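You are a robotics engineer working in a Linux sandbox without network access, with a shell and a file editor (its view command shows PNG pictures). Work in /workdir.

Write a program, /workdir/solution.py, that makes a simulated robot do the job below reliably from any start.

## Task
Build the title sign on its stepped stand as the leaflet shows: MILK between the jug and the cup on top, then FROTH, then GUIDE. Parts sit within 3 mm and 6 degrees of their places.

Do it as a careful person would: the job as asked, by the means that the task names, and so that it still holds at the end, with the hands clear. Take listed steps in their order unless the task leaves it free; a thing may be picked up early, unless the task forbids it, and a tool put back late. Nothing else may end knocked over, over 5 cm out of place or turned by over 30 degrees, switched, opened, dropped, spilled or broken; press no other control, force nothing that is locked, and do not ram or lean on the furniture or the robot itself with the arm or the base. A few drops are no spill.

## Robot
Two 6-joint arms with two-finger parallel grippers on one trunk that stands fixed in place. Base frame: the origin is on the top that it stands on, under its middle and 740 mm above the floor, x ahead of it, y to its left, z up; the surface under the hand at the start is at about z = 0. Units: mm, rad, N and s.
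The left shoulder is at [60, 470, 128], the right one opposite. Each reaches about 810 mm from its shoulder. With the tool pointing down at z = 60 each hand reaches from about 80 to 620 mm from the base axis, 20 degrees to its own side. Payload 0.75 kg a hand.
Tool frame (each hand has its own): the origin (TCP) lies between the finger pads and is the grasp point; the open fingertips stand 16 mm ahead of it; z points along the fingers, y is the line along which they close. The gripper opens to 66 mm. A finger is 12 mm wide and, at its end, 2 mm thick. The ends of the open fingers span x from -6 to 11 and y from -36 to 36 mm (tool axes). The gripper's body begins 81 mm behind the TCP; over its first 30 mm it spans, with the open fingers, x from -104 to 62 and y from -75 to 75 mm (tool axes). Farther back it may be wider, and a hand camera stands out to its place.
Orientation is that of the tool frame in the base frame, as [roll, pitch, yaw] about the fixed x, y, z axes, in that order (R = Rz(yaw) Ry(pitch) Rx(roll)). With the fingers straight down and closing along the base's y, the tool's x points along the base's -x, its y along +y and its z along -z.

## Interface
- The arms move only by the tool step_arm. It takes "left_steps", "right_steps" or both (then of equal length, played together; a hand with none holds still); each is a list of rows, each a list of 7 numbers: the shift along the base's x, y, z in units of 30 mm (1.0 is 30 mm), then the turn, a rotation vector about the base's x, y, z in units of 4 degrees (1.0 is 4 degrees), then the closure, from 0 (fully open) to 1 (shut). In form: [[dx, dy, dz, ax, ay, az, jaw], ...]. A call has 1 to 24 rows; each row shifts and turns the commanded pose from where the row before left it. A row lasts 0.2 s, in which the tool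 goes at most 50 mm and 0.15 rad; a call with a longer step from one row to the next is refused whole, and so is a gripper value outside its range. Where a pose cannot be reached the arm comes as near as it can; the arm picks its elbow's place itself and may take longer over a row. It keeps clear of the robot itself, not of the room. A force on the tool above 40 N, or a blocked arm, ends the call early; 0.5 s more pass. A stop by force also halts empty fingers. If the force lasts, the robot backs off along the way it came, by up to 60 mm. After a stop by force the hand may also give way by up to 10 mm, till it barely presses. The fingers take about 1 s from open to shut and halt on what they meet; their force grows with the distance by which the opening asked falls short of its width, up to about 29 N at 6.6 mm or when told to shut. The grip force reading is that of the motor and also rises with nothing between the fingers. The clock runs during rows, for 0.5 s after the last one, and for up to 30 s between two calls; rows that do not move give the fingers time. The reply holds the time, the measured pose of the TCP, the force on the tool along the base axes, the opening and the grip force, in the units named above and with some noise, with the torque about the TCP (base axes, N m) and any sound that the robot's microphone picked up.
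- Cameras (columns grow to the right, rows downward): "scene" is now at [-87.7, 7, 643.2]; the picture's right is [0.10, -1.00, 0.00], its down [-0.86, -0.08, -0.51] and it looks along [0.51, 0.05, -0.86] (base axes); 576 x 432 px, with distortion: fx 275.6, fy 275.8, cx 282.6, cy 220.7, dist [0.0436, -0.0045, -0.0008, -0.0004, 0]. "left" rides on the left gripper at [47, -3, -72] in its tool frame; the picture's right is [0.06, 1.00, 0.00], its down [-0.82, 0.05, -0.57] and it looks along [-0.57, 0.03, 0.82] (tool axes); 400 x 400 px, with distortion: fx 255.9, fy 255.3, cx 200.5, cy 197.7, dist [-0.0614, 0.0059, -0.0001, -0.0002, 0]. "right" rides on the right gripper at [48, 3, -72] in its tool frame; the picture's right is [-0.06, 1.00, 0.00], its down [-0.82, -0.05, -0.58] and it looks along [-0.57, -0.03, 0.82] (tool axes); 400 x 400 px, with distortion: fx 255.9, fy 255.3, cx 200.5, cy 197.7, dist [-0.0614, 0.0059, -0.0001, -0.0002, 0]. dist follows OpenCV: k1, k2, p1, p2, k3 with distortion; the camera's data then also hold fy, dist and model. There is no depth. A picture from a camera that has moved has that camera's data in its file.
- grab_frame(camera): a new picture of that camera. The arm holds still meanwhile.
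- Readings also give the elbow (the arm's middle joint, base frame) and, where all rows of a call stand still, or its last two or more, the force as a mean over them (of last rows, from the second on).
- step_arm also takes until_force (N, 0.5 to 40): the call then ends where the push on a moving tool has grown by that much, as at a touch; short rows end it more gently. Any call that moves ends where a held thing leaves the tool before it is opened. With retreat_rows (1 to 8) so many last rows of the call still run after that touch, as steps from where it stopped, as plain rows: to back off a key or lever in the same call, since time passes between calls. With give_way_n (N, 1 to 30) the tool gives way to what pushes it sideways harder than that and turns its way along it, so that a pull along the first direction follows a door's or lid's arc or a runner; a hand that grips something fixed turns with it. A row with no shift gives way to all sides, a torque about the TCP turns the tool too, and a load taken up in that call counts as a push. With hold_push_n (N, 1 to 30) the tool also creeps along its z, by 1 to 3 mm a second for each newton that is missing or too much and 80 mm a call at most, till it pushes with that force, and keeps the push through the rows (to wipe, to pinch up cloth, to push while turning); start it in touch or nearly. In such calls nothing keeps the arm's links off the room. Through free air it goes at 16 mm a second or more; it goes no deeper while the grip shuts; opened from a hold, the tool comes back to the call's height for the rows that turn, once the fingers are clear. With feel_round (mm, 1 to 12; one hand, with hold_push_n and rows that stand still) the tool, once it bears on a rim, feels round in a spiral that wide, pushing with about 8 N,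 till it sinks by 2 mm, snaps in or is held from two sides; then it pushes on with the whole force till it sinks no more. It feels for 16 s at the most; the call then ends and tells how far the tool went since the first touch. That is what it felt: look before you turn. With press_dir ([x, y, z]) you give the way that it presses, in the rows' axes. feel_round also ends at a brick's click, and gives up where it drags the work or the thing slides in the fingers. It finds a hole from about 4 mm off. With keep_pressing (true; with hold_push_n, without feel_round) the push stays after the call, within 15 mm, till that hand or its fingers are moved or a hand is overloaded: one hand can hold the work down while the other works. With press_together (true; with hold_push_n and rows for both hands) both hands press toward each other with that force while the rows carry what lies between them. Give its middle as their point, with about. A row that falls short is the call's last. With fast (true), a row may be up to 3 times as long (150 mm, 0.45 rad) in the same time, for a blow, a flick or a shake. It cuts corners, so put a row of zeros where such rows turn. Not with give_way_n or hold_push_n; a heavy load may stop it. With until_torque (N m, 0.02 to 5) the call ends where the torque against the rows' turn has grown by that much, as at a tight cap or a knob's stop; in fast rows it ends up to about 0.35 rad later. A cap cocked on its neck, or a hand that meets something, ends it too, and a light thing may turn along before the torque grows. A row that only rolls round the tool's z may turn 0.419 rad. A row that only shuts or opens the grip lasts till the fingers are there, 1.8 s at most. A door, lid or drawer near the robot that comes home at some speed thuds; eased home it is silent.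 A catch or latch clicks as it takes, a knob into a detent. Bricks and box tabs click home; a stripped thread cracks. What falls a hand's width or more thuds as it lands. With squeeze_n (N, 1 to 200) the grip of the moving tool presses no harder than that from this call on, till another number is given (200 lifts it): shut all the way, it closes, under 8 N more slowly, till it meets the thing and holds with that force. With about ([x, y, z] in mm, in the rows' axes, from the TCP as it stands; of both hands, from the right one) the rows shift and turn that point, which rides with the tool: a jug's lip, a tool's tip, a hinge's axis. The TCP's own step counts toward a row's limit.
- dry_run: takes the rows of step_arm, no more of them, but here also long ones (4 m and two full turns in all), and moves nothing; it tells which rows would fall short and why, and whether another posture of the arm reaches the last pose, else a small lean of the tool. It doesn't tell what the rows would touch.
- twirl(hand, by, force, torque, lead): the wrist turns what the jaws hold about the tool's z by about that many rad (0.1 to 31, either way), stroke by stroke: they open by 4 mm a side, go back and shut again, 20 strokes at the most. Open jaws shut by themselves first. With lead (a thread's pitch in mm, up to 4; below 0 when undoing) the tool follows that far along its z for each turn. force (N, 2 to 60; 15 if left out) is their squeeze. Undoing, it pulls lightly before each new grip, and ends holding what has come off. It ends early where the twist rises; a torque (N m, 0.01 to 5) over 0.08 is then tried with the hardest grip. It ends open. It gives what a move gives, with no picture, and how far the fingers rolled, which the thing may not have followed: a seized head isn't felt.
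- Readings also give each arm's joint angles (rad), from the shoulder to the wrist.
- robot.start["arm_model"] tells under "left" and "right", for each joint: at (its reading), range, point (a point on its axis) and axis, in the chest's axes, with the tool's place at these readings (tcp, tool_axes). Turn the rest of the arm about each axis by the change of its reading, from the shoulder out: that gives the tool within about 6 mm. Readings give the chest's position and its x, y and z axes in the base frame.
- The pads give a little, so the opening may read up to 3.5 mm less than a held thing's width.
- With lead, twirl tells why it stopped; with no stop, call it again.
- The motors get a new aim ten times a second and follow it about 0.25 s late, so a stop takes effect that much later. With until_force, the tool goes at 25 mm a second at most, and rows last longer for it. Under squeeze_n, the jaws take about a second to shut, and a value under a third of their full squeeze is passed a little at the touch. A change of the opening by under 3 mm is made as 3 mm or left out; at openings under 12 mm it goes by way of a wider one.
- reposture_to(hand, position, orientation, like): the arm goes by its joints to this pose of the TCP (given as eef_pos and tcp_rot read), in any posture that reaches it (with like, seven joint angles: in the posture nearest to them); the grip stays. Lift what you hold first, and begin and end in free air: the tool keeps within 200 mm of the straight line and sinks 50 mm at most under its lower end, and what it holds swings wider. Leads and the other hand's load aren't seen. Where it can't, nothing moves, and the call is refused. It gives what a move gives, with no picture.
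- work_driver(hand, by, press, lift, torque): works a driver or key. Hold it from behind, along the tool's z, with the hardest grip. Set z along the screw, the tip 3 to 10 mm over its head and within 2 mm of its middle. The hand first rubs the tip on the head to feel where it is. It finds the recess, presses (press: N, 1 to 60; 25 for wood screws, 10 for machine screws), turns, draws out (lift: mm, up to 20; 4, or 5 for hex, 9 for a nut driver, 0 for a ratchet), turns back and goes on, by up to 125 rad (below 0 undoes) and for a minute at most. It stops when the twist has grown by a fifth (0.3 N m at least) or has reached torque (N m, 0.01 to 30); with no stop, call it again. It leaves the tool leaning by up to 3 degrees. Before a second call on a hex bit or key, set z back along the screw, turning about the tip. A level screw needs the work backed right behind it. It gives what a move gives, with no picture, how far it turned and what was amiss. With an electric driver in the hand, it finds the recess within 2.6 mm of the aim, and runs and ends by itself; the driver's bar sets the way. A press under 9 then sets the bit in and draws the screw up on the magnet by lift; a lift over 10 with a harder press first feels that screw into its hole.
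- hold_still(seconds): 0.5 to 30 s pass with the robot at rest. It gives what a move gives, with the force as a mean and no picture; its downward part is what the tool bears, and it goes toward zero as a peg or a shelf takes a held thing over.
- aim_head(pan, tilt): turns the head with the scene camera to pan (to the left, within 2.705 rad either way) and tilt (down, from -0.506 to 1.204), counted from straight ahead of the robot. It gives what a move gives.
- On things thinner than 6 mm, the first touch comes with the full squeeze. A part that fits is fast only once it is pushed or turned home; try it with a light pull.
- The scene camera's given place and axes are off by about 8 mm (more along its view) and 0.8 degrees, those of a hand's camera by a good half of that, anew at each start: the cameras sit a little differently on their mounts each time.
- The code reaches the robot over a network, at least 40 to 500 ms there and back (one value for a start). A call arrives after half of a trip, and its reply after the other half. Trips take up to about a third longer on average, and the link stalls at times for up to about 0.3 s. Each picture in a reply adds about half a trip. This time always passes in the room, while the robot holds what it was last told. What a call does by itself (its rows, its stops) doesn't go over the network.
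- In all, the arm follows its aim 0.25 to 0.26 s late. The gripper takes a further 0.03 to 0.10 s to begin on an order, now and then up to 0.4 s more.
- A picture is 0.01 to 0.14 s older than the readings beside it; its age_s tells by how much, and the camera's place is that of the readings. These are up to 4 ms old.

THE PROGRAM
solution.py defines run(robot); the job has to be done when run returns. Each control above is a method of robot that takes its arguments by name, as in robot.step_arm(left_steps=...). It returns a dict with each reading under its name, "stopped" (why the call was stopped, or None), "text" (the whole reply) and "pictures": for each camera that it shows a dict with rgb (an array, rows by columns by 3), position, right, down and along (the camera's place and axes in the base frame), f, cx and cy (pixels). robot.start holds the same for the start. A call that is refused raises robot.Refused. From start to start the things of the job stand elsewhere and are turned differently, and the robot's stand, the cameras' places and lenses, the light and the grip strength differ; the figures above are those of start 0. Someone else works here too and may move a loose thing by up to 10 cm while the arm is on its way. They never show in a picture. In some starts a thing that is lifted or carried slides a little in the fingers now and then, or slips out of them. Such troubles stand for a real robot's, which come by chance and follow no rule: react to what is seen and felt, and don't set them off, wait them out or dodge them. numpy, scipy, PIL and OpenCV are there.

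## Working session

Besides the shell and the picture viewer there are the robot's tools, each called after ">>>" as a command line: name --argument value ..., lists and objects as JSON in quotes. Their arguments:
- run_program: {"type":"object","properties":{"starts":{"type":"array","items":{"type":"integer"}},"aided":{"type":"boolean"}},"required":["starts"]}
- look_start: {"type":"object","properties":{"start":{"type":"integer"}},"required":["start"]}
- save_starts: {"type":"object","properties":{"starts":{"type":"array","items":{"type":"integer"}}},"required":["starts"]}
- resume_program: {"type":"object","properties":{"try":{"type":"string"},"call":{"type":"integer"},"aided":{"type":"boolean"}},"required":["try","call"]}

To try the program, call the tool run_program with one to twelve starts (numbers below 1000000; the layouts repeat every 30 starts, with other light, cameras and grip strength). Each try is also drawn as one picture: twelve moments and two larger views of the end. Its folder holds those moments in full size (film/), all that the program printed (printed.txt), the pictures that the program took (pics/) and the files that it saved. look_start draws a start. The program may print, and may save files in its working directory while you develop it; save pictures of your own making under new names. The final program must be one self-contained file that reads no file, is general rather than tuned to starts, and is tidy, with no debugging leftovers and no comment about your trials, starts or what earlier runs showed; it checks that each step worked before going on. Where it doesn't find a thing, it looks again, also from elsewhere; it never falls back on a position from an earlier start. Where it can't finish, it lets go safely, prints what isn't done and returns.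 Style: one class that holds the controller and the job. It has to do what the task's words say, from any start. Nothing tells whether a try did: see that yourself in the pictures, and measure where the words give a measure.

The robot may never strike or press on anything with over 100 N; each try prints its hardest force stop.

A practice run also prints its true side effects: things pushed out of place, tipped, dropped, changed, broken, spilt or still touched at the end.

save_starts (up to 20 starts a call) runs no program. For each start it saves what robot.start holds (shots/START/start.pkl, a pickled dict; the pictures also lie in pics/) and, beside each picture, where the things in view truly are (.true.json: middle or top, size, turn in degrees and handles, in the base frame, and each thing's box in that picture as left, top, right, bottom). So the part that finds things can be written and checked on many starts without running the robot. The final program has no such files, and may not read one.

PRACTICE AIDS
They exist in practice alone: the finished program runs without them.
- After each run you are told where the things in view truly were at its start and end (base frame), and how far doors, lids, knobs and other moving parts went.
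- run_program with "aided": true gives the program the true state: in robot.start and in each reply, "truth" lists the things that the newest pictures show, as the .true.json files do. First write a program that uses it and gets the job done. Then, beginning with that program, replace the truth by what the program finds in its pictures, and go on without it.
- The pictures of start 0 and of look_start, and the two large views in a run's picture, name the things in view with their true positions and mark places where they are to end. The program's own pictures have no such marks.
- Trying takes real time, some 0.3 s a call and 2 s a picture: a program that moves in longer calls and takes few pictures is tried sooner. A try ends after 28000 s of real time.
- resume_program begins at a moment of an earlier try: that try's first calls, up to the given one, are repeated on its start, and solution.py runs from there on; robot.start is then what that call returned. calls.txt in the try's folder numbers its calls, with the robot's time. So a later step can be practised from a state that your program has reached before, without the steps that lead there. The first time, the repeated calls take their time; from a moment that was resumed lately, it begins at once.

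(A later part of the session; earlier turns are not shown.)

View /workdir/runs/010_start11/film.png

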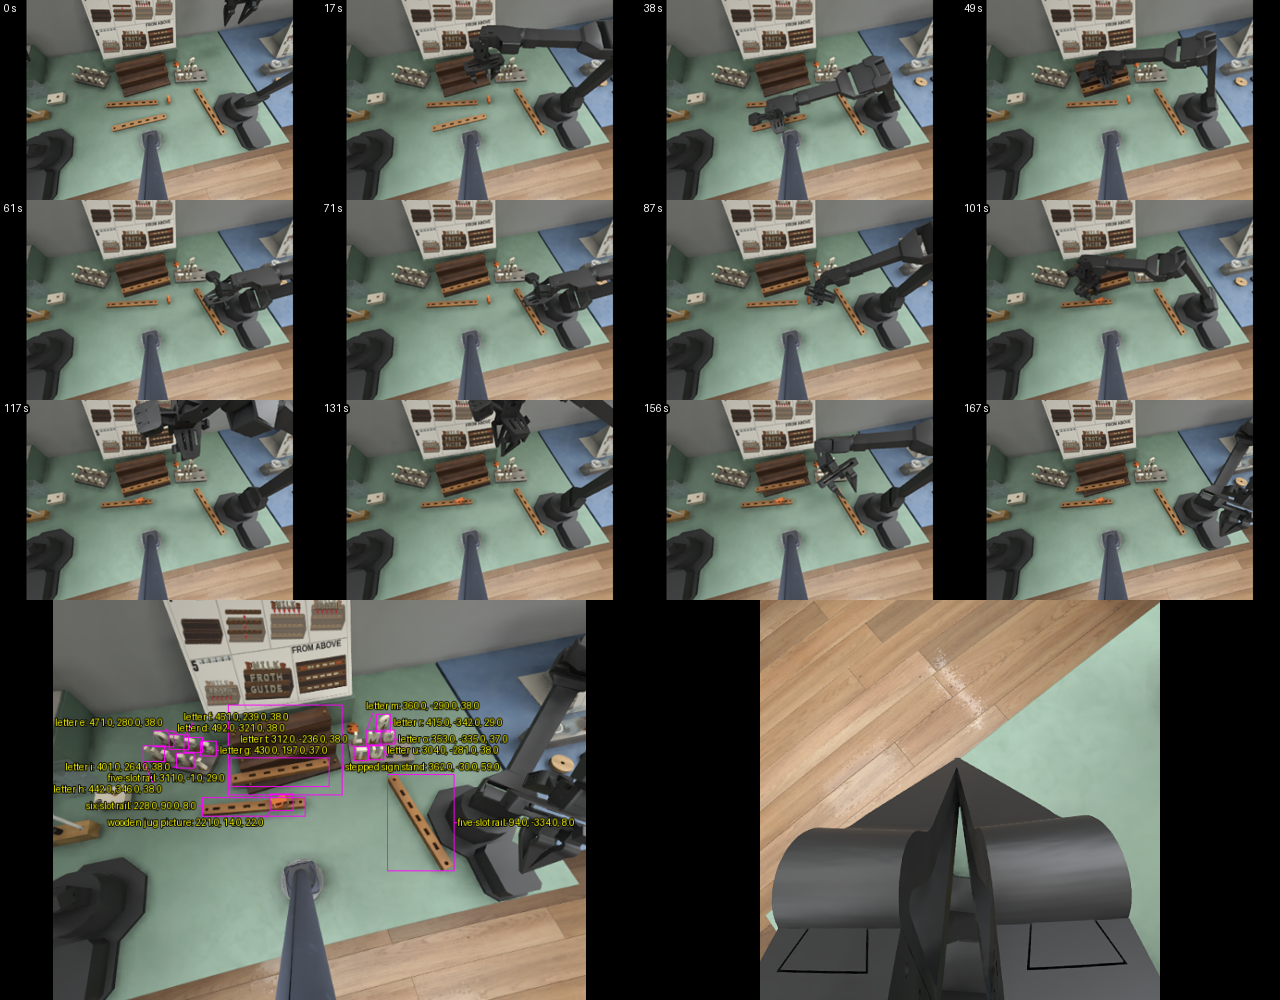

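```bash
cd /workdir && ls && cat build.sh && wc -l src/*.py && cat src/a_geometry.py src/b_shapes.py
```

```text
__pycache__
ba.py
build.sh
core.py
dev.py
ds.py
glyphs.py
harness.py
kin.py
lib.py
pics
runs
sheet.py
shots
solution.py
src
start0
t1.py
t10.py
t11.py
t12.py
t13.py
t14.py
t15.py
t2.py
t3.py
t4.py
t5.py
t6.py
t7.py
t8.py
t9.py
tmp
vis.py
#!/bin/bash
cd /workdir && cat src/[a-z]_*.py > core.py
   93 src/a_geometry.py
  176 src/b_shapes.py
  322 src/c_vision.py
  113 src/e_arm.py
   45 src/f_plan.py
  334 src/g_core.py
 1083 total
"""Builds the MILK / FROTH / GUIDE sign on its stepped stand.

The head camera gives a rough map of the table. The hand cameras refine it by
fitting the edges of known shapes, and the same fits calibrate the arms. Each
part is looked at before it is taken, in the hand, and after it is put down.

Lengths are in mm. A pose is a 4 x 4 matrix. A part's x runs to the reader's
right, its y away from the reader and its z up.
"""
from itertools import product
from types import SimpleNamespace as Record

import cv2
import numpy as np
from numpy.linalg import inv, norm
from scipy.optimize import least_squares
from scipy.spatial.transform import Rotation

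DEG = np.pi / 180


# ---------------------------------------------------------------- poses

def unit(v):
    return v / np.maximum(norm(v, axis=-1, keepdims=True), 1e-9)


def rot(vector):
    return cv2.Rodrigues(np.array(vector, float))[0]


def frame(place=(0, 0, 0), axes=None):
    pose = np.eye(4)
    pose[:3, 3] = place
    if axes is not None:
        pose[:3, :3] = axes
    return pose


def turn(x=0, y=0, z=0):
    """A pure turn by a rotation vector in degrees."""
    return frame(axes=rot((x * DEG, y * DEG, z * DEG)))


def shift(x=0, y=0, z=0):
    return frame((x, y, z))


def level(x, y, z, yaw):
    return shift(x, y, z) @ turn(z=yaw)


def heading(pose):
    return np.arctan2(pose[1, 0], pose[0, 0]) / DEG


def apply(pose, points):
    return np.asarray(points) @ pose[:3, :3].T + pose[:3, 3]


def nudge(pose, step):
    """Shifts a pose and turns it about its own origin, in the outer axes."""
    return frame(pose[:3, 3] + step[:3], rot(step[3:]) @ pose[:3, :3])


def gap(to, start):
    """The nudge that takes start to `to`."""
    spin = Rotation.from_matrix(to[:3, :3] @ start[:3, :3].T).as_rotvec()
    return np.r_[to[:3, 3] - start[:3, 3], spin]


def apart(a, b):
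    """Distance and angle (degrees) between two poses."""
    step = gap(a, b)
    return norm(step[:3]), norm(step[3:]) / DEG


def spread(pose, place, angle):
    """Covariance of a nudge, from deviations (mm, degrees) in the pose's axes."""
    axes = np.kron(np.eye(2), pose[:3, :3])
    sigma = np.r_[np.broadcast_to(place, 3), np.broadcast_to(angle, 3) * DEG]
    return axes * sigma ** 2 @ axes.T


def lattice(*axes):
    return np.stack(np.meshgrid(*axes, indexing='ij'), -1).reshape(-1, len(axes))


def steps(reach, step):
    count = int(round(reach / step))
    return np.arange(-count, count + 1) * float(step)


# ---------------------------------------------------------------- shapes

def rect(u, v, width, height):
    return [(u + a * width / 2, v + b * height / 2)
            for a, b in ((-1, -1), (1, -1), (1, 1), (-1, 1))]


def arc(u, v, a, b, start=0, end=360, count=16):
    t = np.linspace(start, end, count, endpoint=abs(end - start) < 360) * DEG
    return list(zip(u + a * np.cos(t), v + b * np.sin(t)))


def mirrored(half, middle=()):
    return half + list(middle) + [(-x, z) for x, z in half[::-1]]


FOOT, TAB, THICK = 4, 11, 12
RAIL_HEIGHT, RACK_HEIGHT, PEG_X, SLOT_PITCH = 16, 20, 128, 41
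STEP_SEATS = ((47, 106), (-5, 60), (-57, 14))
ROWS = (('jug', 'M', 'I', 'L', 'K', 'cup'), tuple('FROTH'), tuple('GUIDE'))
GLYPHS = {
    'D': [[(-15, 42), (-15, 0)] + arc(-2, 21, 17, 21, -90, 90, 11),
          [(-7, 34), (-7, 8)] + arc(-2, 21, 9, 13, -90, 90, 11)],
    'E': [[(-13, 42), (-13, 0), (14, 0), (14, 8), (-5, 8), (-5, 17), (10, 17),
           (10, 25), (-5, 25), (-5, 34), (14, 34), (14, 42)]],
    'F': [[(-13, 42), (-13, 0), (-5, 0), (-5, 17), (10, 17), (10, 25), (-5, 25),
           (-5, 34), (14, 34), (14, 42)]],
    'G': [arc(0, 21, 16.3, 21, 47, 316, 17)
          + [(16, 8), (16, 23), (1, 23), (1, 15), (7.4, 15)]
          + arc(0, 21, 8, 13.2, 320, 47, 15)],
    'H': [mirrored([(7, 17), (7, 0), (15, 0), (15, 42), (7, 42), (7, 25)])],
    'I': [mirrored([(9, 0), (9, 8), (4, 8), (4, 34), (9, 34), (9, 42)])],
    'K': [[(-15, 0), (-7, 0), (-7, 14.2), (-3.3, 17), (7.3, 0), (16.8, 0), (2.2, 24),
           (16.4, 42), (6.4, 42), (-7, 26.3), (-7, 42), (-15, 42)]],
    'L': [[(-13, 0), (14, 0), (14, 8), (-5, 8), (-5, 42), (-13, 42)]],
    'M': [mirrored([(1.8, 8), (9, 24.5), (9, 0), (17, 0), (17, 42), (8, 42)], [(0, 24)])],
    'O': [arc(0, 21, 16.2, 21, count=24), arc(0, 21, 8, 13.2, count=20)],
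    'R': [[(-15, 42), (-15, 0), (-7, 0), (-7, 16.4), (-2.3, 16.4), (6.5, 0), (15.8, 0),
           (6.5, 17.6)] + arc(1.1, 29.2, 13.2, 12.8, -50, 90, 8),
          [(-7, 34.1), (-7, 24.3)] + arc(1.1, 29.2, 4.9, 4.9, -90, 90, 8)],
    'T': [mirrored([(4, 0), (4, 34), (15, 34), (15, 42)])],
    'U': [[(-15, 42)] + arc(0, 14.7, 15, 14.7, 180, 360, 13) + [(15, 42), (7, 42)]
          + arc(0, 14.7, 7, 6.9, 360, 180, 9) + [(-7, 42)]],
    'jug': [[(-16, 0), (7, 0), (6.6, 10), (17, 15), (17, 36), (3, 36), (2.7, 40),
             (-4.8, 40), (-17.3, 42), (-12.3, 31)],
            [(4, 32), (12.8, 32), (12.9, 17.5), (5.5, 13.7)]],
    'cup': [[(-14, 0), (2, 0), (4, 2.5), (-0.4, 3.7), (3, 9.7), (8, 9.5), (12, 10.7),
             (15.8, 13.8), (16.8, 18), (15.8, 22.2), (12.5, 25.8), (8, 27), (5, 27),
             (5, 30), (-17, 30), (-16, 12), (-11.7, 3.7), (-16, 2.5)],
            [(4.6, 23), (8, 23), (11.6, 21.4), (12.7, 18), (11.4, 15), (8, 13.5),
             (4.1, 13.7)]],
}
PRISM_AXES = {'x': np.eye(3)[[1, 2, 0]], 'y': np.eye(3)[[0, 2, 1]], 'z': np.eye(3)}


def prism(loops, axis, start, end, paint):
    """An outline with holes, drawn out along an axis."""
    rings = []
    for number, loop in enumerate(loops):
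        a = np.array(loop, float)
        b = np.roll(a, -1, 0)
        anticlockwise = np.sum(a[:, 0] * b[:, 1] - a[:, 1] * b[:, 0]) > 0
        rings.append(a if anticlockwise == (number == 0) else a[::-1])
    a = np.vstack(rings)
    return Record(rings=rings, a=a, b=np.vstack([np.roll(r, -1, 0) for r in rings]),
                  axes=PRISM_AXES[axis], paint=paint,
                  low=np.r_[a.min(0), start], high=np.r_[a.max(0), end])


def inside(solid, points):
    """Which points of the prism's plane lie on its material."""
    a, b = solid.a, solid.b
    u, v = points[:, :1], points[:, 1:2]
    rise = np.where(b[:, 1] == a[:, 1], 1e-9, b[:, 1] - a[:, 1])
    crossing = a[:, 0] + (v - a[:, 1]) * (b[:, 0] - a[:, 0]) / rise
    return (((a[:, 1] > v) != (b[:, 1] > v)) & (u < crossing)).sum(1) % 2 == 1


SHARP, HOLLOW, ROUNDED = range(3)


def make_shape(prisms, spacing, boxes=None):
    """Samples the edges of a set of prisms, and boxes them for clearance tests."""
    rows = []

    def add(solid, p, q, normal_a, normal_b, kind):
        length = norm(q - p)
        count = max(1, int(round(length / spacing - 0.01)))
        for t in (np.arange(count) + 0.5) / count:
            vectors = np.array([p + t * (q - p), (q - p) / length, normal_a, normal_b])
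            rows.append(np.r_[(vectors @ solid.axes).ravel(), kind, length / count])

    for solid in prisms:
        start, end = solid.low[2], solid.high[2]
        for ring in solid.rings:
            way = unit(np.roll(ring, -1, 0) - ring)
            normal = np.c_[way[:, 1], -way[:, 0], np.zeros(len(way))]
            for i, (p, q) in enumerate(zip(ring, np.roll(ring, -1, 0))):
                for depth, facing in ((start, -1), (end, 1)):
                    add(solid, np.r_[p, depth], np.r_[q, depth], normal[i],
                        (0, 0, facing), SHARP)
                convex = way[i - 1, 0] * way[i, 1] > way[i - 1, 1] * way[i, 0]
                smooth = way[i - 1] @ way[i] > 0.85
                if convex or not smooth:
                    add(solid, np.r_[p, start], np.r_[p, end], normal[i - 1], normal[i],
                        ROUNDED if smooth else SHARP if convex else HOLLOW)
    rows = np.array(rows)
    if boxes is None:
        boxes = [(solid.low @ solid.axes, solid.high @ solid.axes) for solid in prisms]
    boxes = np.array(boxes, float)
    low, high = boxes[:, 0].min(0), boxes[:, 1].max(0)
    return Record(prisms=prisms, points=rows[:, :3], ways=rows[:, 3:6],
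                  normal_a=rows[:, 6:9], normal_b=rows[:, 9:12], kind=rows[:, 12],
                  span=rows[:, 13], boxes=boxes, low=low, high=high, middle=(low + high) / 2,
                  radius=norm(high - low) / 2)


def piece_shape(name):
    loops = [[(x, z + FOOT) for x, z in loop] for loop in GLYPHS[name]]
    half = THICK / 2
    return make_shape([prism(loops, 'y', -half, half, 'white' if len(name) == 1 else 'orange'),
                       prism([rect(0, 0, 34, THICK)], 'z', 0, FOOT, 'tan'),
                       prism([rect(0, 0, 18, 8)], 'z', -TAB, 0, 'tan')], 1.5)


def slot_x(index, count):
    return (index - (count - 1) / 2) * SLOT_PITCH


def rail_shape(count):
    holes = [rect(slot_x(i, count), 0, 19, 9) for i in range(count)]
    holes += [arc(x, 0, 4.7, 4.7) for x in (-PEG_X, PEG_X)]
    return make_shape([prism([rect(0, 0, 280, 27.8)] + holes, 'z', 0.3, RAIL_HEIGHT, 'tan')], 2.5)


RACK_SEATS = [((i - 1.5) * 46, y) for y in (28, -28) for i in range(4)]


def rack_shape():
    holes = [rect(x, y, 20.6, 10.2) for x, y in RACK_SEATS]
    return make_shape([prism([rect(0, 0, 188, 92)] + holes, 'z', 2, RACK_HEIGHT, 'grey')], 3)


def stand_shape():
    side = [(-78, 2), (78, 2), (78, 106), (26, 106), (26, 60), (-26, 60), (-26, 14), (-78, 14)]
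    prisms = [prism([side], 'x', -142, 142, 'brown')]
    boxes = [((-142, front, 0), (142, 78, top)) for front, top in ((26, 106), (-26, 60), (-78, 14))]
    for (y, z), x in product(STEP_SEATS, (-PEG_X, PEG_X)):
        prisms.append(prism([arc(x, y, 4, 4)], 'z', z, z + 11.5, 'tan'))
        boxes.append(((x - 4, y - 4, z), (x + 4, y + 4, z + 12)))
    return make_shape(prisms, 3, boxes)


SHAPES = {name: piece_shape(name) for name in GLYPHS}
SHAPES.update(rail5=rail_shape(5), rail6=rail_shape(6), rack=rack_shape(), stand=stand_shape())


def make_thing(kind, pose, parent=None):
    """A thing on the map. It is carried along when its parent is moved."""
    return Record(kind=kind, shape=SHAPES[kind], pose=pose, parent=parent, state=None)


def ancestry(thing):
    while thing is not None:
        yield thing
        thing = thing.parent


def among(thing, things):
    return any(thing is other for other in things)


def middle(thing):
    return apply(thing.pose, thing.shape.middle)
```

```bash
cd /workdir && cat src/c_vision.py src/e_arm.py src/f_plan.py
```

```text
# ---------------------------------------------------------------- cameras

def make_view(picture):
    axes = np.array([picture['right'], picture['down'], picture['along']]).T
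    rgb = np.ascontiguousarray(picture['rgb'])
    return Record(pose=frame(picture['position'], Rotation.from_matrix(axes).as_matrix()),
                  parent=None, rgb=rgb, image=rgb.astype(np.float32),
                  focal=np.array([picture['f'], picture['fy']]),
                  centre=np.array([picture['cx'], picture['cy']]),
                  lens=np.array(picture['dist'], float), size=np.array(rgb.shape[1::-1]),
                  mask=np.zeros(rgb.shape[:2], np.uint8), edge_maps=None)


def project(view, points, pose=None):
    """Pixels and depths of points."""
    local = apply(inv(view.pose if pose is None else pose), points)
    depth = np.maximum(local[..., 2], 1.0)
    x, y = local[..., 0] / depth, local[..., 1] / depth
    k1, k2, p1, p2 = view.lens[:4]
    r2 = np.minimum(x * x + y * y, 2.5)
    gain = 1 + r2 * (k1 + k2 * r2)
    u = x * gain + 2 * p1 * x * y + p2 * (r2 + 2 * np.minimum(x * x, 2.5))
    v = y * gain + 2 * p2 * x * y + p1 * (r2 + 2 * np.minimum(y * y, 2.5))
    return np.stack([u, v], -1) * view.focal + view.centre, local[..., 2]


def pixel_rates(view, points, normals):
    """How fast the points' images move along the normals as the points move."""
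    local = apply(inv(view.pose), points)
    x, y = local[:, 0] / local[:, 2], local[:, 1] / local[:, 2]
    r2 = x * x + y * y
    k1, k2 = view.lens[:2]
    gain, scaled = 1 + r2 * (k1 + k2 * r2), normals * view.focal
    radial = (scaled[:, 0] * x + scaled[:, 1] * y) * 2 * (k1 + 2 * k2 * r2)
    a, b = scaled[:, 0] * gain + radial * x, scaled[:, 1] * gain + radial * y
    return np.c_[a, b, -a * x - b * y] / local[:, 2:] @ view.pose[:3, :3].T


def on_plane(view, pixels, height):
    """Where the rays through pixels meet a level plane."""
    matrix = np.diag(np.r_[view.focal, 1])
    matrix[:2, 2] = view.centre
    flat = cv2.undistortPoints(np.array(pixels, float).reshape(-1, 1, 2), matrix, view.lens)
    rays = np.c_[flat[:, 0], np.ones(len(flat))] @ view.pose[:3, :3].T
    eye = view.pose[:3, 3]
    return eye + rays * ((height - eye[2]) / np.minimum(rays[:, 2:], -1e-3))


def in_sight(view, pixels, depths, margin=4):
    ok = (depths > 15) & ((pixels > margin) & (pixels < view.size - 1 - margin)).all(-1)
    return ok & (pick(view.mask, pixels) == 0)


def pick(image, pixels):
    """The image's values at the nearest pixels."""
    u = np.clip(pixels[..., 0] + 0.5, 0, image.shape[1] - 1).astype(int)
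    v = np.clip(pixels[..., 1] + 0.5, 0, image.shape[0] - 1).astype(int)
    return image[v, u]


def hidden(eye, points, things):
    """Which points lie behind any of the things."""
    out = np.zeros(len(points), bool)
    way = unit(points - eye)
    ends = points - 0.8 * way
    for thing in things:
        offset = middle(thing) - eye
        near = np.flatnonzero(offset @ offset - (way @ offset) ** 2 < thing.shape.radius ** 2)
        if not len(near):
            continue
        back = inv(thing.pose)
        own_eye, own_ends = apply(back, eye), apply(back, ends[near])
        for solid in thing.shape.prisms:
            start = solid.axes @ own_eye
            ray = own_ends @ solid.axes.T - start
            ray[np.abs(ray) < 1e-9] = 1e-9
            ta, tb = (solid.low + 0.02 - start) / ray, (solid.high - 0.02 - start) / ray
            enter = np.maximum(np.minimum(ta, tb).max(1), 0)
            leave = np.minimum(np.maximum(ta, tb).min(1), 1)
            i = np.flatnonzero((enter < leave) & ~out[near])
            if not len(i):
                continue
            p = start[:2] + enter[i, None] * ray[i, :2]
            r = (leave - enter)[i, None] * ray[i, :2]
            side = solid.b - solid.a
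            dx, dy = solid.a[:, 0] - p[:, :1], solid.a[:, 1] - p[:, 1:]
            cross = r[:, :1] * side[:, 1] - r[:, 1:] * side[:, 0]
            cross[np.abs(cross) < 1e-12] = 1e-12
            t = (dx * side[:, 1] - dy * side[:, 0]) / cross
            s = (dx * r[:, 1:] - dy * r[:, :1]) / cross
            out[near[i]] = ((t > 0) & (t < 1) & (s >= 0) & (s <= 1)).any(1) | inside(solid, p + r / 2)
    return out


def image_normals(view, points, ways):
    """Pixels of edge points, the edges' normals there and pixels per mm of edge."""
    pixels = project(view, points)[0]
    along = (project(view, points + 0.5 * ways)[0] - pixels) * 2
    return pixels, unit(along[:, ::-1] * (-1, 1)), norm(along, axis=1)


def visible_edges(view, things, blockers, spacing=3.0):
    """Points on the things' edges that the view should show, a few pixels apart."""
    eye, parts = view.pose[:3, 3], []
    for number, thing in enumerate(things):
        shape = thing.shape
        sight = unit(apply(inv(thing.pose), eye) - shape.points)
        a, b = (shape.normal_a * sight).sum(1), (shape.normal_b * sight).sum(1)
        faces = np.where(shape.kind == SHARP, np.maximum(a, b), np.minimum(a, b)) > 0.02
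        points = apply(thing.pose, shape.points)
        i = np.flatnonzero(np.where(shape.kind == ROUNDED, a * b < 0, faces)
                           & in_sight(view, *project(view, points)))
        pixels, normals, scale = image_normals(view, points[i], shape.ways[i] @ thing.pose[:3, :3].T)
        count = np.floor(np.cumsum(np.minimum(scale * shape.span[i] / spacing, 1)))
        keep = np.diff(count, prepend=0) > 0
        parts.append(np.c_[np.full(len(i), number), shape.points[i], points[i], pixels, normals,
                           (a * b < 0)[i]][keep])
    rows = np.vstack(parts)
    rows = rows[~hidden(eye, rows[:, 4:7], blockers)]
    return Record(owner=rows[:, 0].astype(int), local=rows[:, 1:4], points=rows[:, 4:7],
                  pixels=rows[:, 7:9], normals=rows[:, 9:11], outline=rows[:, 11] > 0)


def find_edges(view, pixels, normals, reach, keep=3):
    """Offsets and strengths of the strongest colour steps along each normal."""
    offsets = steps(reach + 1.5, 0.5)
    sideways = normals[:, ::-1] * (1, -1)
    spots = (pixels[:, None, None] + offsets[:, None, None] * normals[:, None, None]
             + steps(1, 1)[:, None] * sideways[:, None, None])
    spots = spots.reshape(len(pixels), -1, 2).astype(np.float32)
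    strip = cv2.remap(view.image, spots[..., 0], spots[..., 1], cv2.INTER_CUBIC,
                      borderMode=cv2.BORDER_REPLICATE).reshape(len(pixels), -1, 3, 3).mean(2)
    slope = norm(strip[:, 4:] + strip[:, 3:-1] - strip[:, 1:-3] - strip[:, :-4], axis=2) / 3
    a, b, c = slope[:, :-2], slope[:, 1:-1], slope[:, 2:]
    peaks = np.where((b >= a) & (b > c), b, 0)
    places = offsets[3:-3] + np.clip(0.25 * (a - c) / np.minimum(a - 2 * b + c, -1e-6), -0.5, 0.5)
    best = np.argsort(-peaks, 1)[:, :keep]
    return np.take_along_axis(places, best, 1), np.take_along_axis(peaks, best, 1)


def edge_weights(misses, strengths, scale):
    """For each edge point, the weight and the miss of its best matching step."""
    quality = np.clip((strengths - 4) / 16, 0, 1) * np.sqrt(strengths / np.maximum(strengths[:, :1], 1))
    weights = quality / (1 + (misses / scale) ** 2) ** 2
    best = weights.argmax(1)[:, None]
    return np.take_along_axis(weights, best, 1)[:, 0], np.take_along_axis(misses, best, 1)[:, 0]


def agreement(view, things, blockers):
    """For each thing, how well its edges show (0 to 1) and how many points tell."""
    edges = visible_edges(view, things, blockers)
    counts = np.bincount(edges.owner, minlength=len(things))
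    if not counts.any():
        return np.zeros(len(things)), counts
    weights = edge_weights(*find_edges(view, edges.pixels, edges.normals, 2.5), 1.2)[0]
    return np.bincount(edges.owner, weights, len(things)) / np.maximum(counts, 1), counts


def fit(view, things, blockers, movers, covariance, reaches, start=None):
    """Nudges the movers (things, or the view) till the things' edges match the picture.

    Returns the nudges and their covariance; the prior is zero with `covariance`.
    """
    everyone = [view] + list(blockers) + [t for t in things if not among(t, blockers)]
    rest = {id(t): t.pose for t in everyone + list(movers)}
    column = {id(m): 6 * i for i, m in enumerate(movers)}

    def arrange(nudges):
        motions = {id(m): nudge(rest[id(m)], nudges[column[id(m)]:][:6]) @ inv(rest[id(m)])
                   for m in movers}
        for thing in everyone:
            thing.pose = rest[id(thing)]
            for link in ancestry(thing):
                if id(link) in motions:
                    thing.pose = motions[id(link)] @ thing.pose

    prior = normal = inv(covariance)
    nudges = np.zeros(len(prior)) if start is None else start.copy()
    arrange(nudges)
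    for reach in reaches:
        edges = visible_edges(view, things, blockers)
        if len(edges.owner) < 5:
            break
        offsets, strengths = find_edges(view, edges.pixels, edges.normals, reach)
        rates = pixel_rates(view, edges.points, edges.normals)
        slopes = np.zeros((len(rates), len(prior)))
        for number, thing in enumerate(things):
            own = edges.owner == number
            for link, sign in [(view, -1)] + [(link, 1) for link in ancestry(thing)]:
                if id(link) in column:
                    lever = np.cross(edges.points[own] - link.pose[:3, 3], rates[own])
                    slopes[own, column[id(link)]:column[id(link)] + 6] += sign * np.c_[rates[own], lever]
        change = np.zeros(len(prior))
        for round_ in range(6):
            scale = max(0.5, reach * 0.6 ** (round_ + 1))
            weights, misses = edge_weights(offsets - (slopes @ change)[:, None], strengths, scale)
            weighted = slopes.T * (weights / (2 * scale) ** 2)
            normal = prior + weighted @ slopes
            change += np.linalg.solve(normal, weighted @ misses - prior @ (nudges + change))
        nudges += change
        arrange(nudges)
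    return nudges, inv(normal)


def edge_maps(view):
    """How much each pixel looks like an edge, for eight directions of its normal."""
    if view.edge_maps is None:
        soft = cv2.GaussianBlur(np.sqrt(view.image + 8), (0, 0), 1.0)
        gx, gy = cv2.Sobel(soft, -1, 1, 0), cv2.Sobel(soft, -1, 0, 1)
        xx, xy, yy = (gx * gx).sum(2), (gx * gy).sum(2), (gy * gy).sum(2)
        maps = []
        for angle in np.arange(8) * np.pi / 8:
            c, s = np.cos(angle), np.sin(angle)
            across = np.sqrt(np.maximum(c * c * xx + 2 * c * s * xy + s * s * yy, 0))
            along = np.sqrt(np.maximum(s * s * xx - 2 * c * s * xy + c * c * yy, 0))
            strength = np.tanh(np.maximum(across - 1.5 * along - 0.5, 0) / 4).astype(np.float32)
            strength[view.mask > 0] = 0.15
            strength = cv2.GaussianBlur(strength, (0, 0), 1.5)
            strength[[0, -1]] = strength[:, [0, -1]] = 0.15
            maps.append(strength)
        view.edge_maps = np.stack(maps, -1)
    return view.edge_maps


def edge_support(view, pixels, normals):
    """Mean edge likeness of sets of pixels (sets by points by 2) with the given normals."""
    direction = np.round(np.arctan2(normals[:, 1], normals[:, 0]) / np.pi * 8).astype(int) % 8
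    u, v = np.moveaxis(np.clip(pixels + 0.5, 0, view.size - 1).astype(int), -1, 0)
    return edge_maps(view)[v, u, direction].mean(-1)


def camera_guesses(view, things, span, count=4):
    """Likely camera poses, when the picture may be up to `span` pixels off the map."""
    edges = visible_edges(view, things, things, 8)
    if len(edges.owner) < 10:
        return []
    distance = np.median(project(view, edges.points)[1])
    slides, found = lattice(steps(span, 2), steps(span, 2)), []
    for roll, zoom in product(steps(span / 6, 1.5), steps(span / 450, 0.04)):
        pose = view.pose @ shift(z=zoom * distance) @ turn(z=roll)
        pixels = project(view, edges.points, pose)[0]
        support = edge_support(view, pixels + slides[:, None], edges.normals @ rot((0, 0, roll * DEG))[:2, :2])
        du, dv = slides[support.argmax()] / view.focal / 1.1
        found.append((support.max(), pose @ frame(axes=rot((dv, -du, 0)))))
    return [pose for _, pose in sorted(found, key=lambda item: -item[0])[:count]]


def level_guesses(view, things, blockers, reach, swing, count=4):
    """Likely poses of things[0] (the rest ride on it), slid and turned on a level."""
    lead, rest = things[0], [t.pose for t in things]
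    centre = middle(lead)
    step = max(1.5 * norm(centre - view.pose[:3, 3]) / view.focal[0], reach / 25)
    slides = lattice(steps(reach, step), steps(reach, step), [0])
    found = []
    for yaw in steps(swing, min(10, 2 * step / lead.shape.radius / DEG)):
        motion = frame(centre) @ turn(z=yaw) @ frame(-centre)
        for thing, pose in zip(things, rest):
            thing.pose = motion @ pose
        edges = visible_edges(view, things, things + list(blockers), 3)
        i = np.arange(len(edges.owner))[::len(edges.owner) // 150 + 1]
        if len(i) >= 10:
            pixels = project(view, edges.points[i] + slides[:, None])[0]
            support = edge_support(view, pixels, edges.normals[i])
            found.append((support.max(), frame(slides[support.argmax()]) @ lead.pose))
    for thing, pose in zip(things, rest):
        thing.pose = pose
    return [pose for _, pose in sorted(found, key=lambda item: -item[0])[:count]]


# Outline of one finger in the tool frame, with its inner tip at y = 0.
FINGER_LINES = (((-2.8, 0.25, 13), (-24, 6.14, -45), 16), ((0.75, -0.05, 16), (5.75, -0.02, 16), 5),
                ((8.88, 3.7, 12), (14.3, 15.35, -15), 12))
FINGER_TIP = np.array([(-1.75, 0, 16), (8.25, 0, 16), (8.3, 2.2, 16), (14.3, 15.4, -15),
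                       (20, 21, -30), (28, 8, -48), (28, 26, -48), (30, 8, -58), (-27, 6.8, -52),
                       (-29, 7.5, -60), (-27, 26, -55), (-10, 20, -20)])
FINGER_ROOT = np.vstack([FINGER_TIP[5:11], lattice((-22, 25), (8, 60), (-72,))])


def camera_mount(view, nominal, opening):
    """The camera's true pose in the tool frame, from the outline of the open fingers."""
    points, ways = [], []
    for side, (number, (start, end, count)) in product((1, -1), enumerate(FINGER_LINES)):
        line = (np.linspace(start, end, count) + (0, opening / 2, 0)) * (1, side, 1)
        points.append(line)
        ways.append(np.tile(unit(line[1] - line[0]) * (side if number else -side), (count, 1)))
    points, ways = np.vstack(points), np.vstack(ways)
    view.pose = nominal
    normals = image_normals(view, points, ways)[1]
    shade = cv2.GaussianBlur(np.log(view.image.mean(2) + 15), (0, 0), 1.5)
    slope = np.dstack([cv2.Sobel(shade, -1, 1, 0), cv2.Sobel(shade, -1, 0, 1)])
    slides = lattice(steps(14, 1), steps(10, 1), steps(20, 1.5))
    darkening = (pick(slope, project(view, points - slides[:, None])[0]) * normals).sum(-1)
    change = np.r_[slides[darkening.clip(-1, 1).mean(1).argmin()], 0, 0, 0]
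    for reach in (4, 2, 2):
        view.pose = nudge(nominal, change)
        pixels, normals, _ = image_normals(view, points, ways)
        offsets, strengths = find_edges(view, pixels, normals, reach, 1)
        ok = (strengths[:, 0] > 10) & in_sight(view, pixels, 100)
        found = (pixels + offsets * normals)[ok]

        def misses(step):
            seen = project(view, points[ok], nudge(nominal, step))[0]
            return np.r_[((seen - found) * normals[ok]).sum(1) / 0.3, step / (5, 5, 8, .01, .01, .01)]

        change = least_squares(misses, change, loss='soft_l1', x_scale='jac').x
    return nudge(nominal, change)


def mask_hull(view, points, pose=None):
    """Masks the part of the picture that the points' hull covers."""
    between = [points + (point - points) * share for point in points for share in (0.25, 0.5, 1)]
    pixels = project(view, np.vstack(between), pose)[0].clip(-3000, 3000)
    hull = cv2.convexHull(pixels.round().astype(np.int32))
    cv2.fillConvexPoly(view.mask, hull, 1)
    cv2.polylines(view.mask, [hull], True, 1, 6)


def mask_fingers(view, mount, opening):
    for side, part in product((1, -1), (FINGER_TIP, FINGER_ROOT)):
        mask_hull(view, (part + (0, opening / 2, 0)) * (1, side, 1), mount)


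# ---------------------------------------------------------------- arm geometry

SIDES = {'left': 1, 'right': -1}
UPPER_ARM, FOREARM, HAND = np.array([60.0, 0, 300]), 300.0, 200.0
TOOL_AXES = np.array([[0, 0, 1], [0, 1, 0], [-1, 0, 0.0]])
JOINT_LOW = np.array([-1.2, -1.4, 0.1, -2.2, 0.2, -2.98])
JOINT_HIGH = np.array([2.4, 1.18, 3.0, 2.2, 2.14, 2.98])
FULL_OPENING, FINGERTIP = 66.0, np.array([3.0, 0, 16])
DOWN = turn(y=180)


def shoulder(side):
    return np.array([60.0, 470.0 * side, 128.1])


def chain(side, joints):
    """The tool's pose, and each joint's axis and a point on it."""
    place, axes, ways, points = shoulder(side), np.eye(3), [], []
    links = (((0, 0, -side), 0, (0, 0, 0)), ((0, 1, 0), 0, UPPER_ARM),
             ((0, 1, 0), -np.pi / 2, (0, 0, 0)), ((-side, 0, 0), 0, (FOREARM, 0, 0)),
             ((0, 1, 0), 0, (0, 0, 0)), ((-side, 0, 0), 0, (HAND, 0, 0)))
    for angle, (way, offset, link) in zip(joints, links):
        ways.append(axes @ way)
        points.append(place)
        axes = axes @ rot(np.multiply(way, angle + offset))
        place = place + axes @ link
    return frame(place, axes @ TOOL_AXES), np.array(ways), np.array(points)


def joints_for(side, pose):
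    """Elbow-up joint angles for a tool pose; None if it is too far off."""
    wrist = pose[:3, 3] - HAND * pose[:3, 2] - shoulder(side)
    upper, reach = norm(UPPER_ARM), norm(wrist)
    if not 60 < reach < upper + FOREARM - 0.5:
        return None
    swing = np.arctan2(wrist[1], wrist[0])
    slope = np.arctan2(np.hypot(*wrist[:2]), wrist[2])
    upper_slope = slope - np.arccos((upper ** 2 + reach ** 2 - FOREARM ** 2) / (2 * upper * reach))
    fore_slope = slope + np.arccos((FOREARM ** 2 + reach ** 2 - upper ** 2) / (2 * FOREARM * reach))
    lift = upper_slope - np.arctan2(UPPER_ARM[0], UPPER_ARM[2])
    own = (rot((0, 0, swing)) @ rot((0, fore_slope - np.pi / 2, 0))).T @ pose[:3, :3] @ TOOL_AXES.T
    return np.array([-side * swing, lift, fore_slope - lift, -side * np.arctan2(own[1, 0], -own[2, 0]),
                     np.arccos(np.clip(own[0, 0], -1, 1)), -side * np.arctan2(own[0, 1], own[0, 2])])


# An arm's errors: joint offsets, then nudges of the tool and of the arm's base.
ARM_DOUBT = np.r_[np.array([1.5, 1, 1, 3, 2, 2]) * DEG, [1.5] * 3, [0.4 * DEG] * 3,
                  [3.5] * 3, [0.4 * DEG] * 3]


def mountings(side, errors):
    """The true base and tool, each relative to the one that the readings assume."""
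    root = frame(shoulder(side))
    return nudge(root, errors[12:]) @ inv(root), nudge(np.eye(4), errors[6:12])


def error_rates(side, joints, at):
    """How a pose at the place `at`, carried by the tool, changes with the arm's errors."""
    tool, ways, points = chain(side, joints)
    columns = [np.c_[np.cross(ways, at - points), ways]]
    for axes, origin in ((tool[:3, :3].T, tool[:3, 3]), (np.eye(3), shoulder(side))):
        columns += [np.c_[axes, np.zeros((3, 3))], np.c_[np.cross(axes, at - origin), axes]]
    return np.vstack(columns).T


def dead_band(side, joints):
    """How far each joint's command leads the joint while friction holds it back."""
    wrist = chain(side, joints)[2][4] - shoulder(side)
    return np.array([1.5, 2.4 + 0.021 * np.hypot(*wrist[:2]), 5, 3.5, 3.5, 2]) * 1e-3


def box_points(low, high, spacing):
    axes = [np.linspace(a, b, max(2, int(np.ceil((b - a) / spacing)) + 1)) for a, b in zip(low, high)]
    points = lattice(*axes)
    return points[((points == low) | (points == high)).any(1)]


def finger_points():
    rows = []
    for back in (0, 5, 10, 16, 23, 31, 38, 46, 55, 64):
        low, high = -2 - 0.365 * back, np.interp(back, (0, 31, 46, 64), (8.3, 14.3, 20, 28))
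        outer = np.interp(back, (0, 31, 46, 64), (2.5, 15.4, 21, 26))
        rows.append(lattice(np.linspace(low, high, 2 + int(back / 15)), (0.093 * back, outer), (16 - back,)))
    return np.vstack(rows + [box_points((-28, 8, -81), (28, 40, -58), 16)])


FINGER_POINTS = finger_points()
HAND_POINTS = np.vstack([box_points(*box) for box in (
    ((-25, -75, -111), (25, 75, -81), 15), ((35, -18, -100), (62, 18, -68), 12),
    ((-104, -23, -140), (-30, 23, -90), 18), ((-40, -40, -235), (40, 40, -111), 28))])


def hand_points(opening):
    finger = FINGER_POINTS + (0, opening / 2, 0)
    return np.vstack([finger, finger * (1, -1, 1), HAND_POINTS])


def clearance(points, things):
    """The least distance from the points to the things' boxes; negative inside one."""
    least = 100.0
    for thing in things:
        local = apply(inv(thing.pose), points)
        local = local[((local > thing.shape.low - least) & (local < thing.shape.high + least)).all(1)]
        if len(local):
            low, high = thing.shape.boxes[:, 0, None], thing.shape.boxes[:, 1, None]
            beyond = np.maximum(low - local, local - high)
            distance = norm(np.maximum(beyond, 0), axis=2) + np.minimum(beyond.max(2), 0)
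            least = min(least, distance.min())
            if least < 0:
                break
    return least


# ---------------------------------------------------------------- grips

def is_rail(thing):
    return thing.kind.startswith('rail')


def face_grip(x, z, facing, lean):
    """The tool in a part's frame: fingertips at (x, z), camera and lean toward `facing` x."""
    return shift(x, 0, z) @ turn(z=90 + 90 * facing) @ turn(y=180 - lean) @ frame(-FINGERTIP)


def make_grip(pose, cost, width, facing):
    return Record(pose=pose, cost=cost, width=width, facing=facing)


def piece_grips(kind):
    """Grips on a piece's two faces, with the pads well on the material."""
    glyph = SHAPES[kind].prisms[0]
    pad = lattice(steps(4, 2) + FINGERTIP[0], [0], FINGERTIP[2] - np.array([0.5, 2, 4, 6, 9]))
    grips = []
    for facing, lean in product((1, -1), (0, 10, 20, 30, 38)):
        options = []
        for x, depth in product(steps(12, 2), (7, 10, 13, 16)):
            pose = face_grip(x, glyph.high[1] - depth, facing, lean)
            cover = inside(glyph, apply(pose, pad)[:, [0, 2]]).mean()
            cost = 8 * (1 - cover) + abs(x) / 12 + abs(depth - 13) / 4 + (lean / 25) ** 2
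            options.append((cost, x, pose))
        chosen = []
        for cost, x, pose in sorted(options, key=lambda item: item[0]):
            if len(chosen) < 3 and all(abs(x - other) >= 6 for other in chosen):
                chosen.append(x)
                grips.append(make_grip(pose, cost, THICK, facing))
    return grips


def rail_grips():
    return [make_grip(face_grip(facing * offset, 7, facing, lean), (offset / 30) ** 2 + (lean / 22) ** 2,
                      28, facing)
            for facing, offset, lean in product((1, -1), (-20, 0, 20, 40, 60), (0, 10, 20, 30, 40))]


GRIPS = {kind: piece_grips(kind) for kind in GLYPHS}
GRIPS.update(rail5=rail_grips(), rail6=rail_grips())
```

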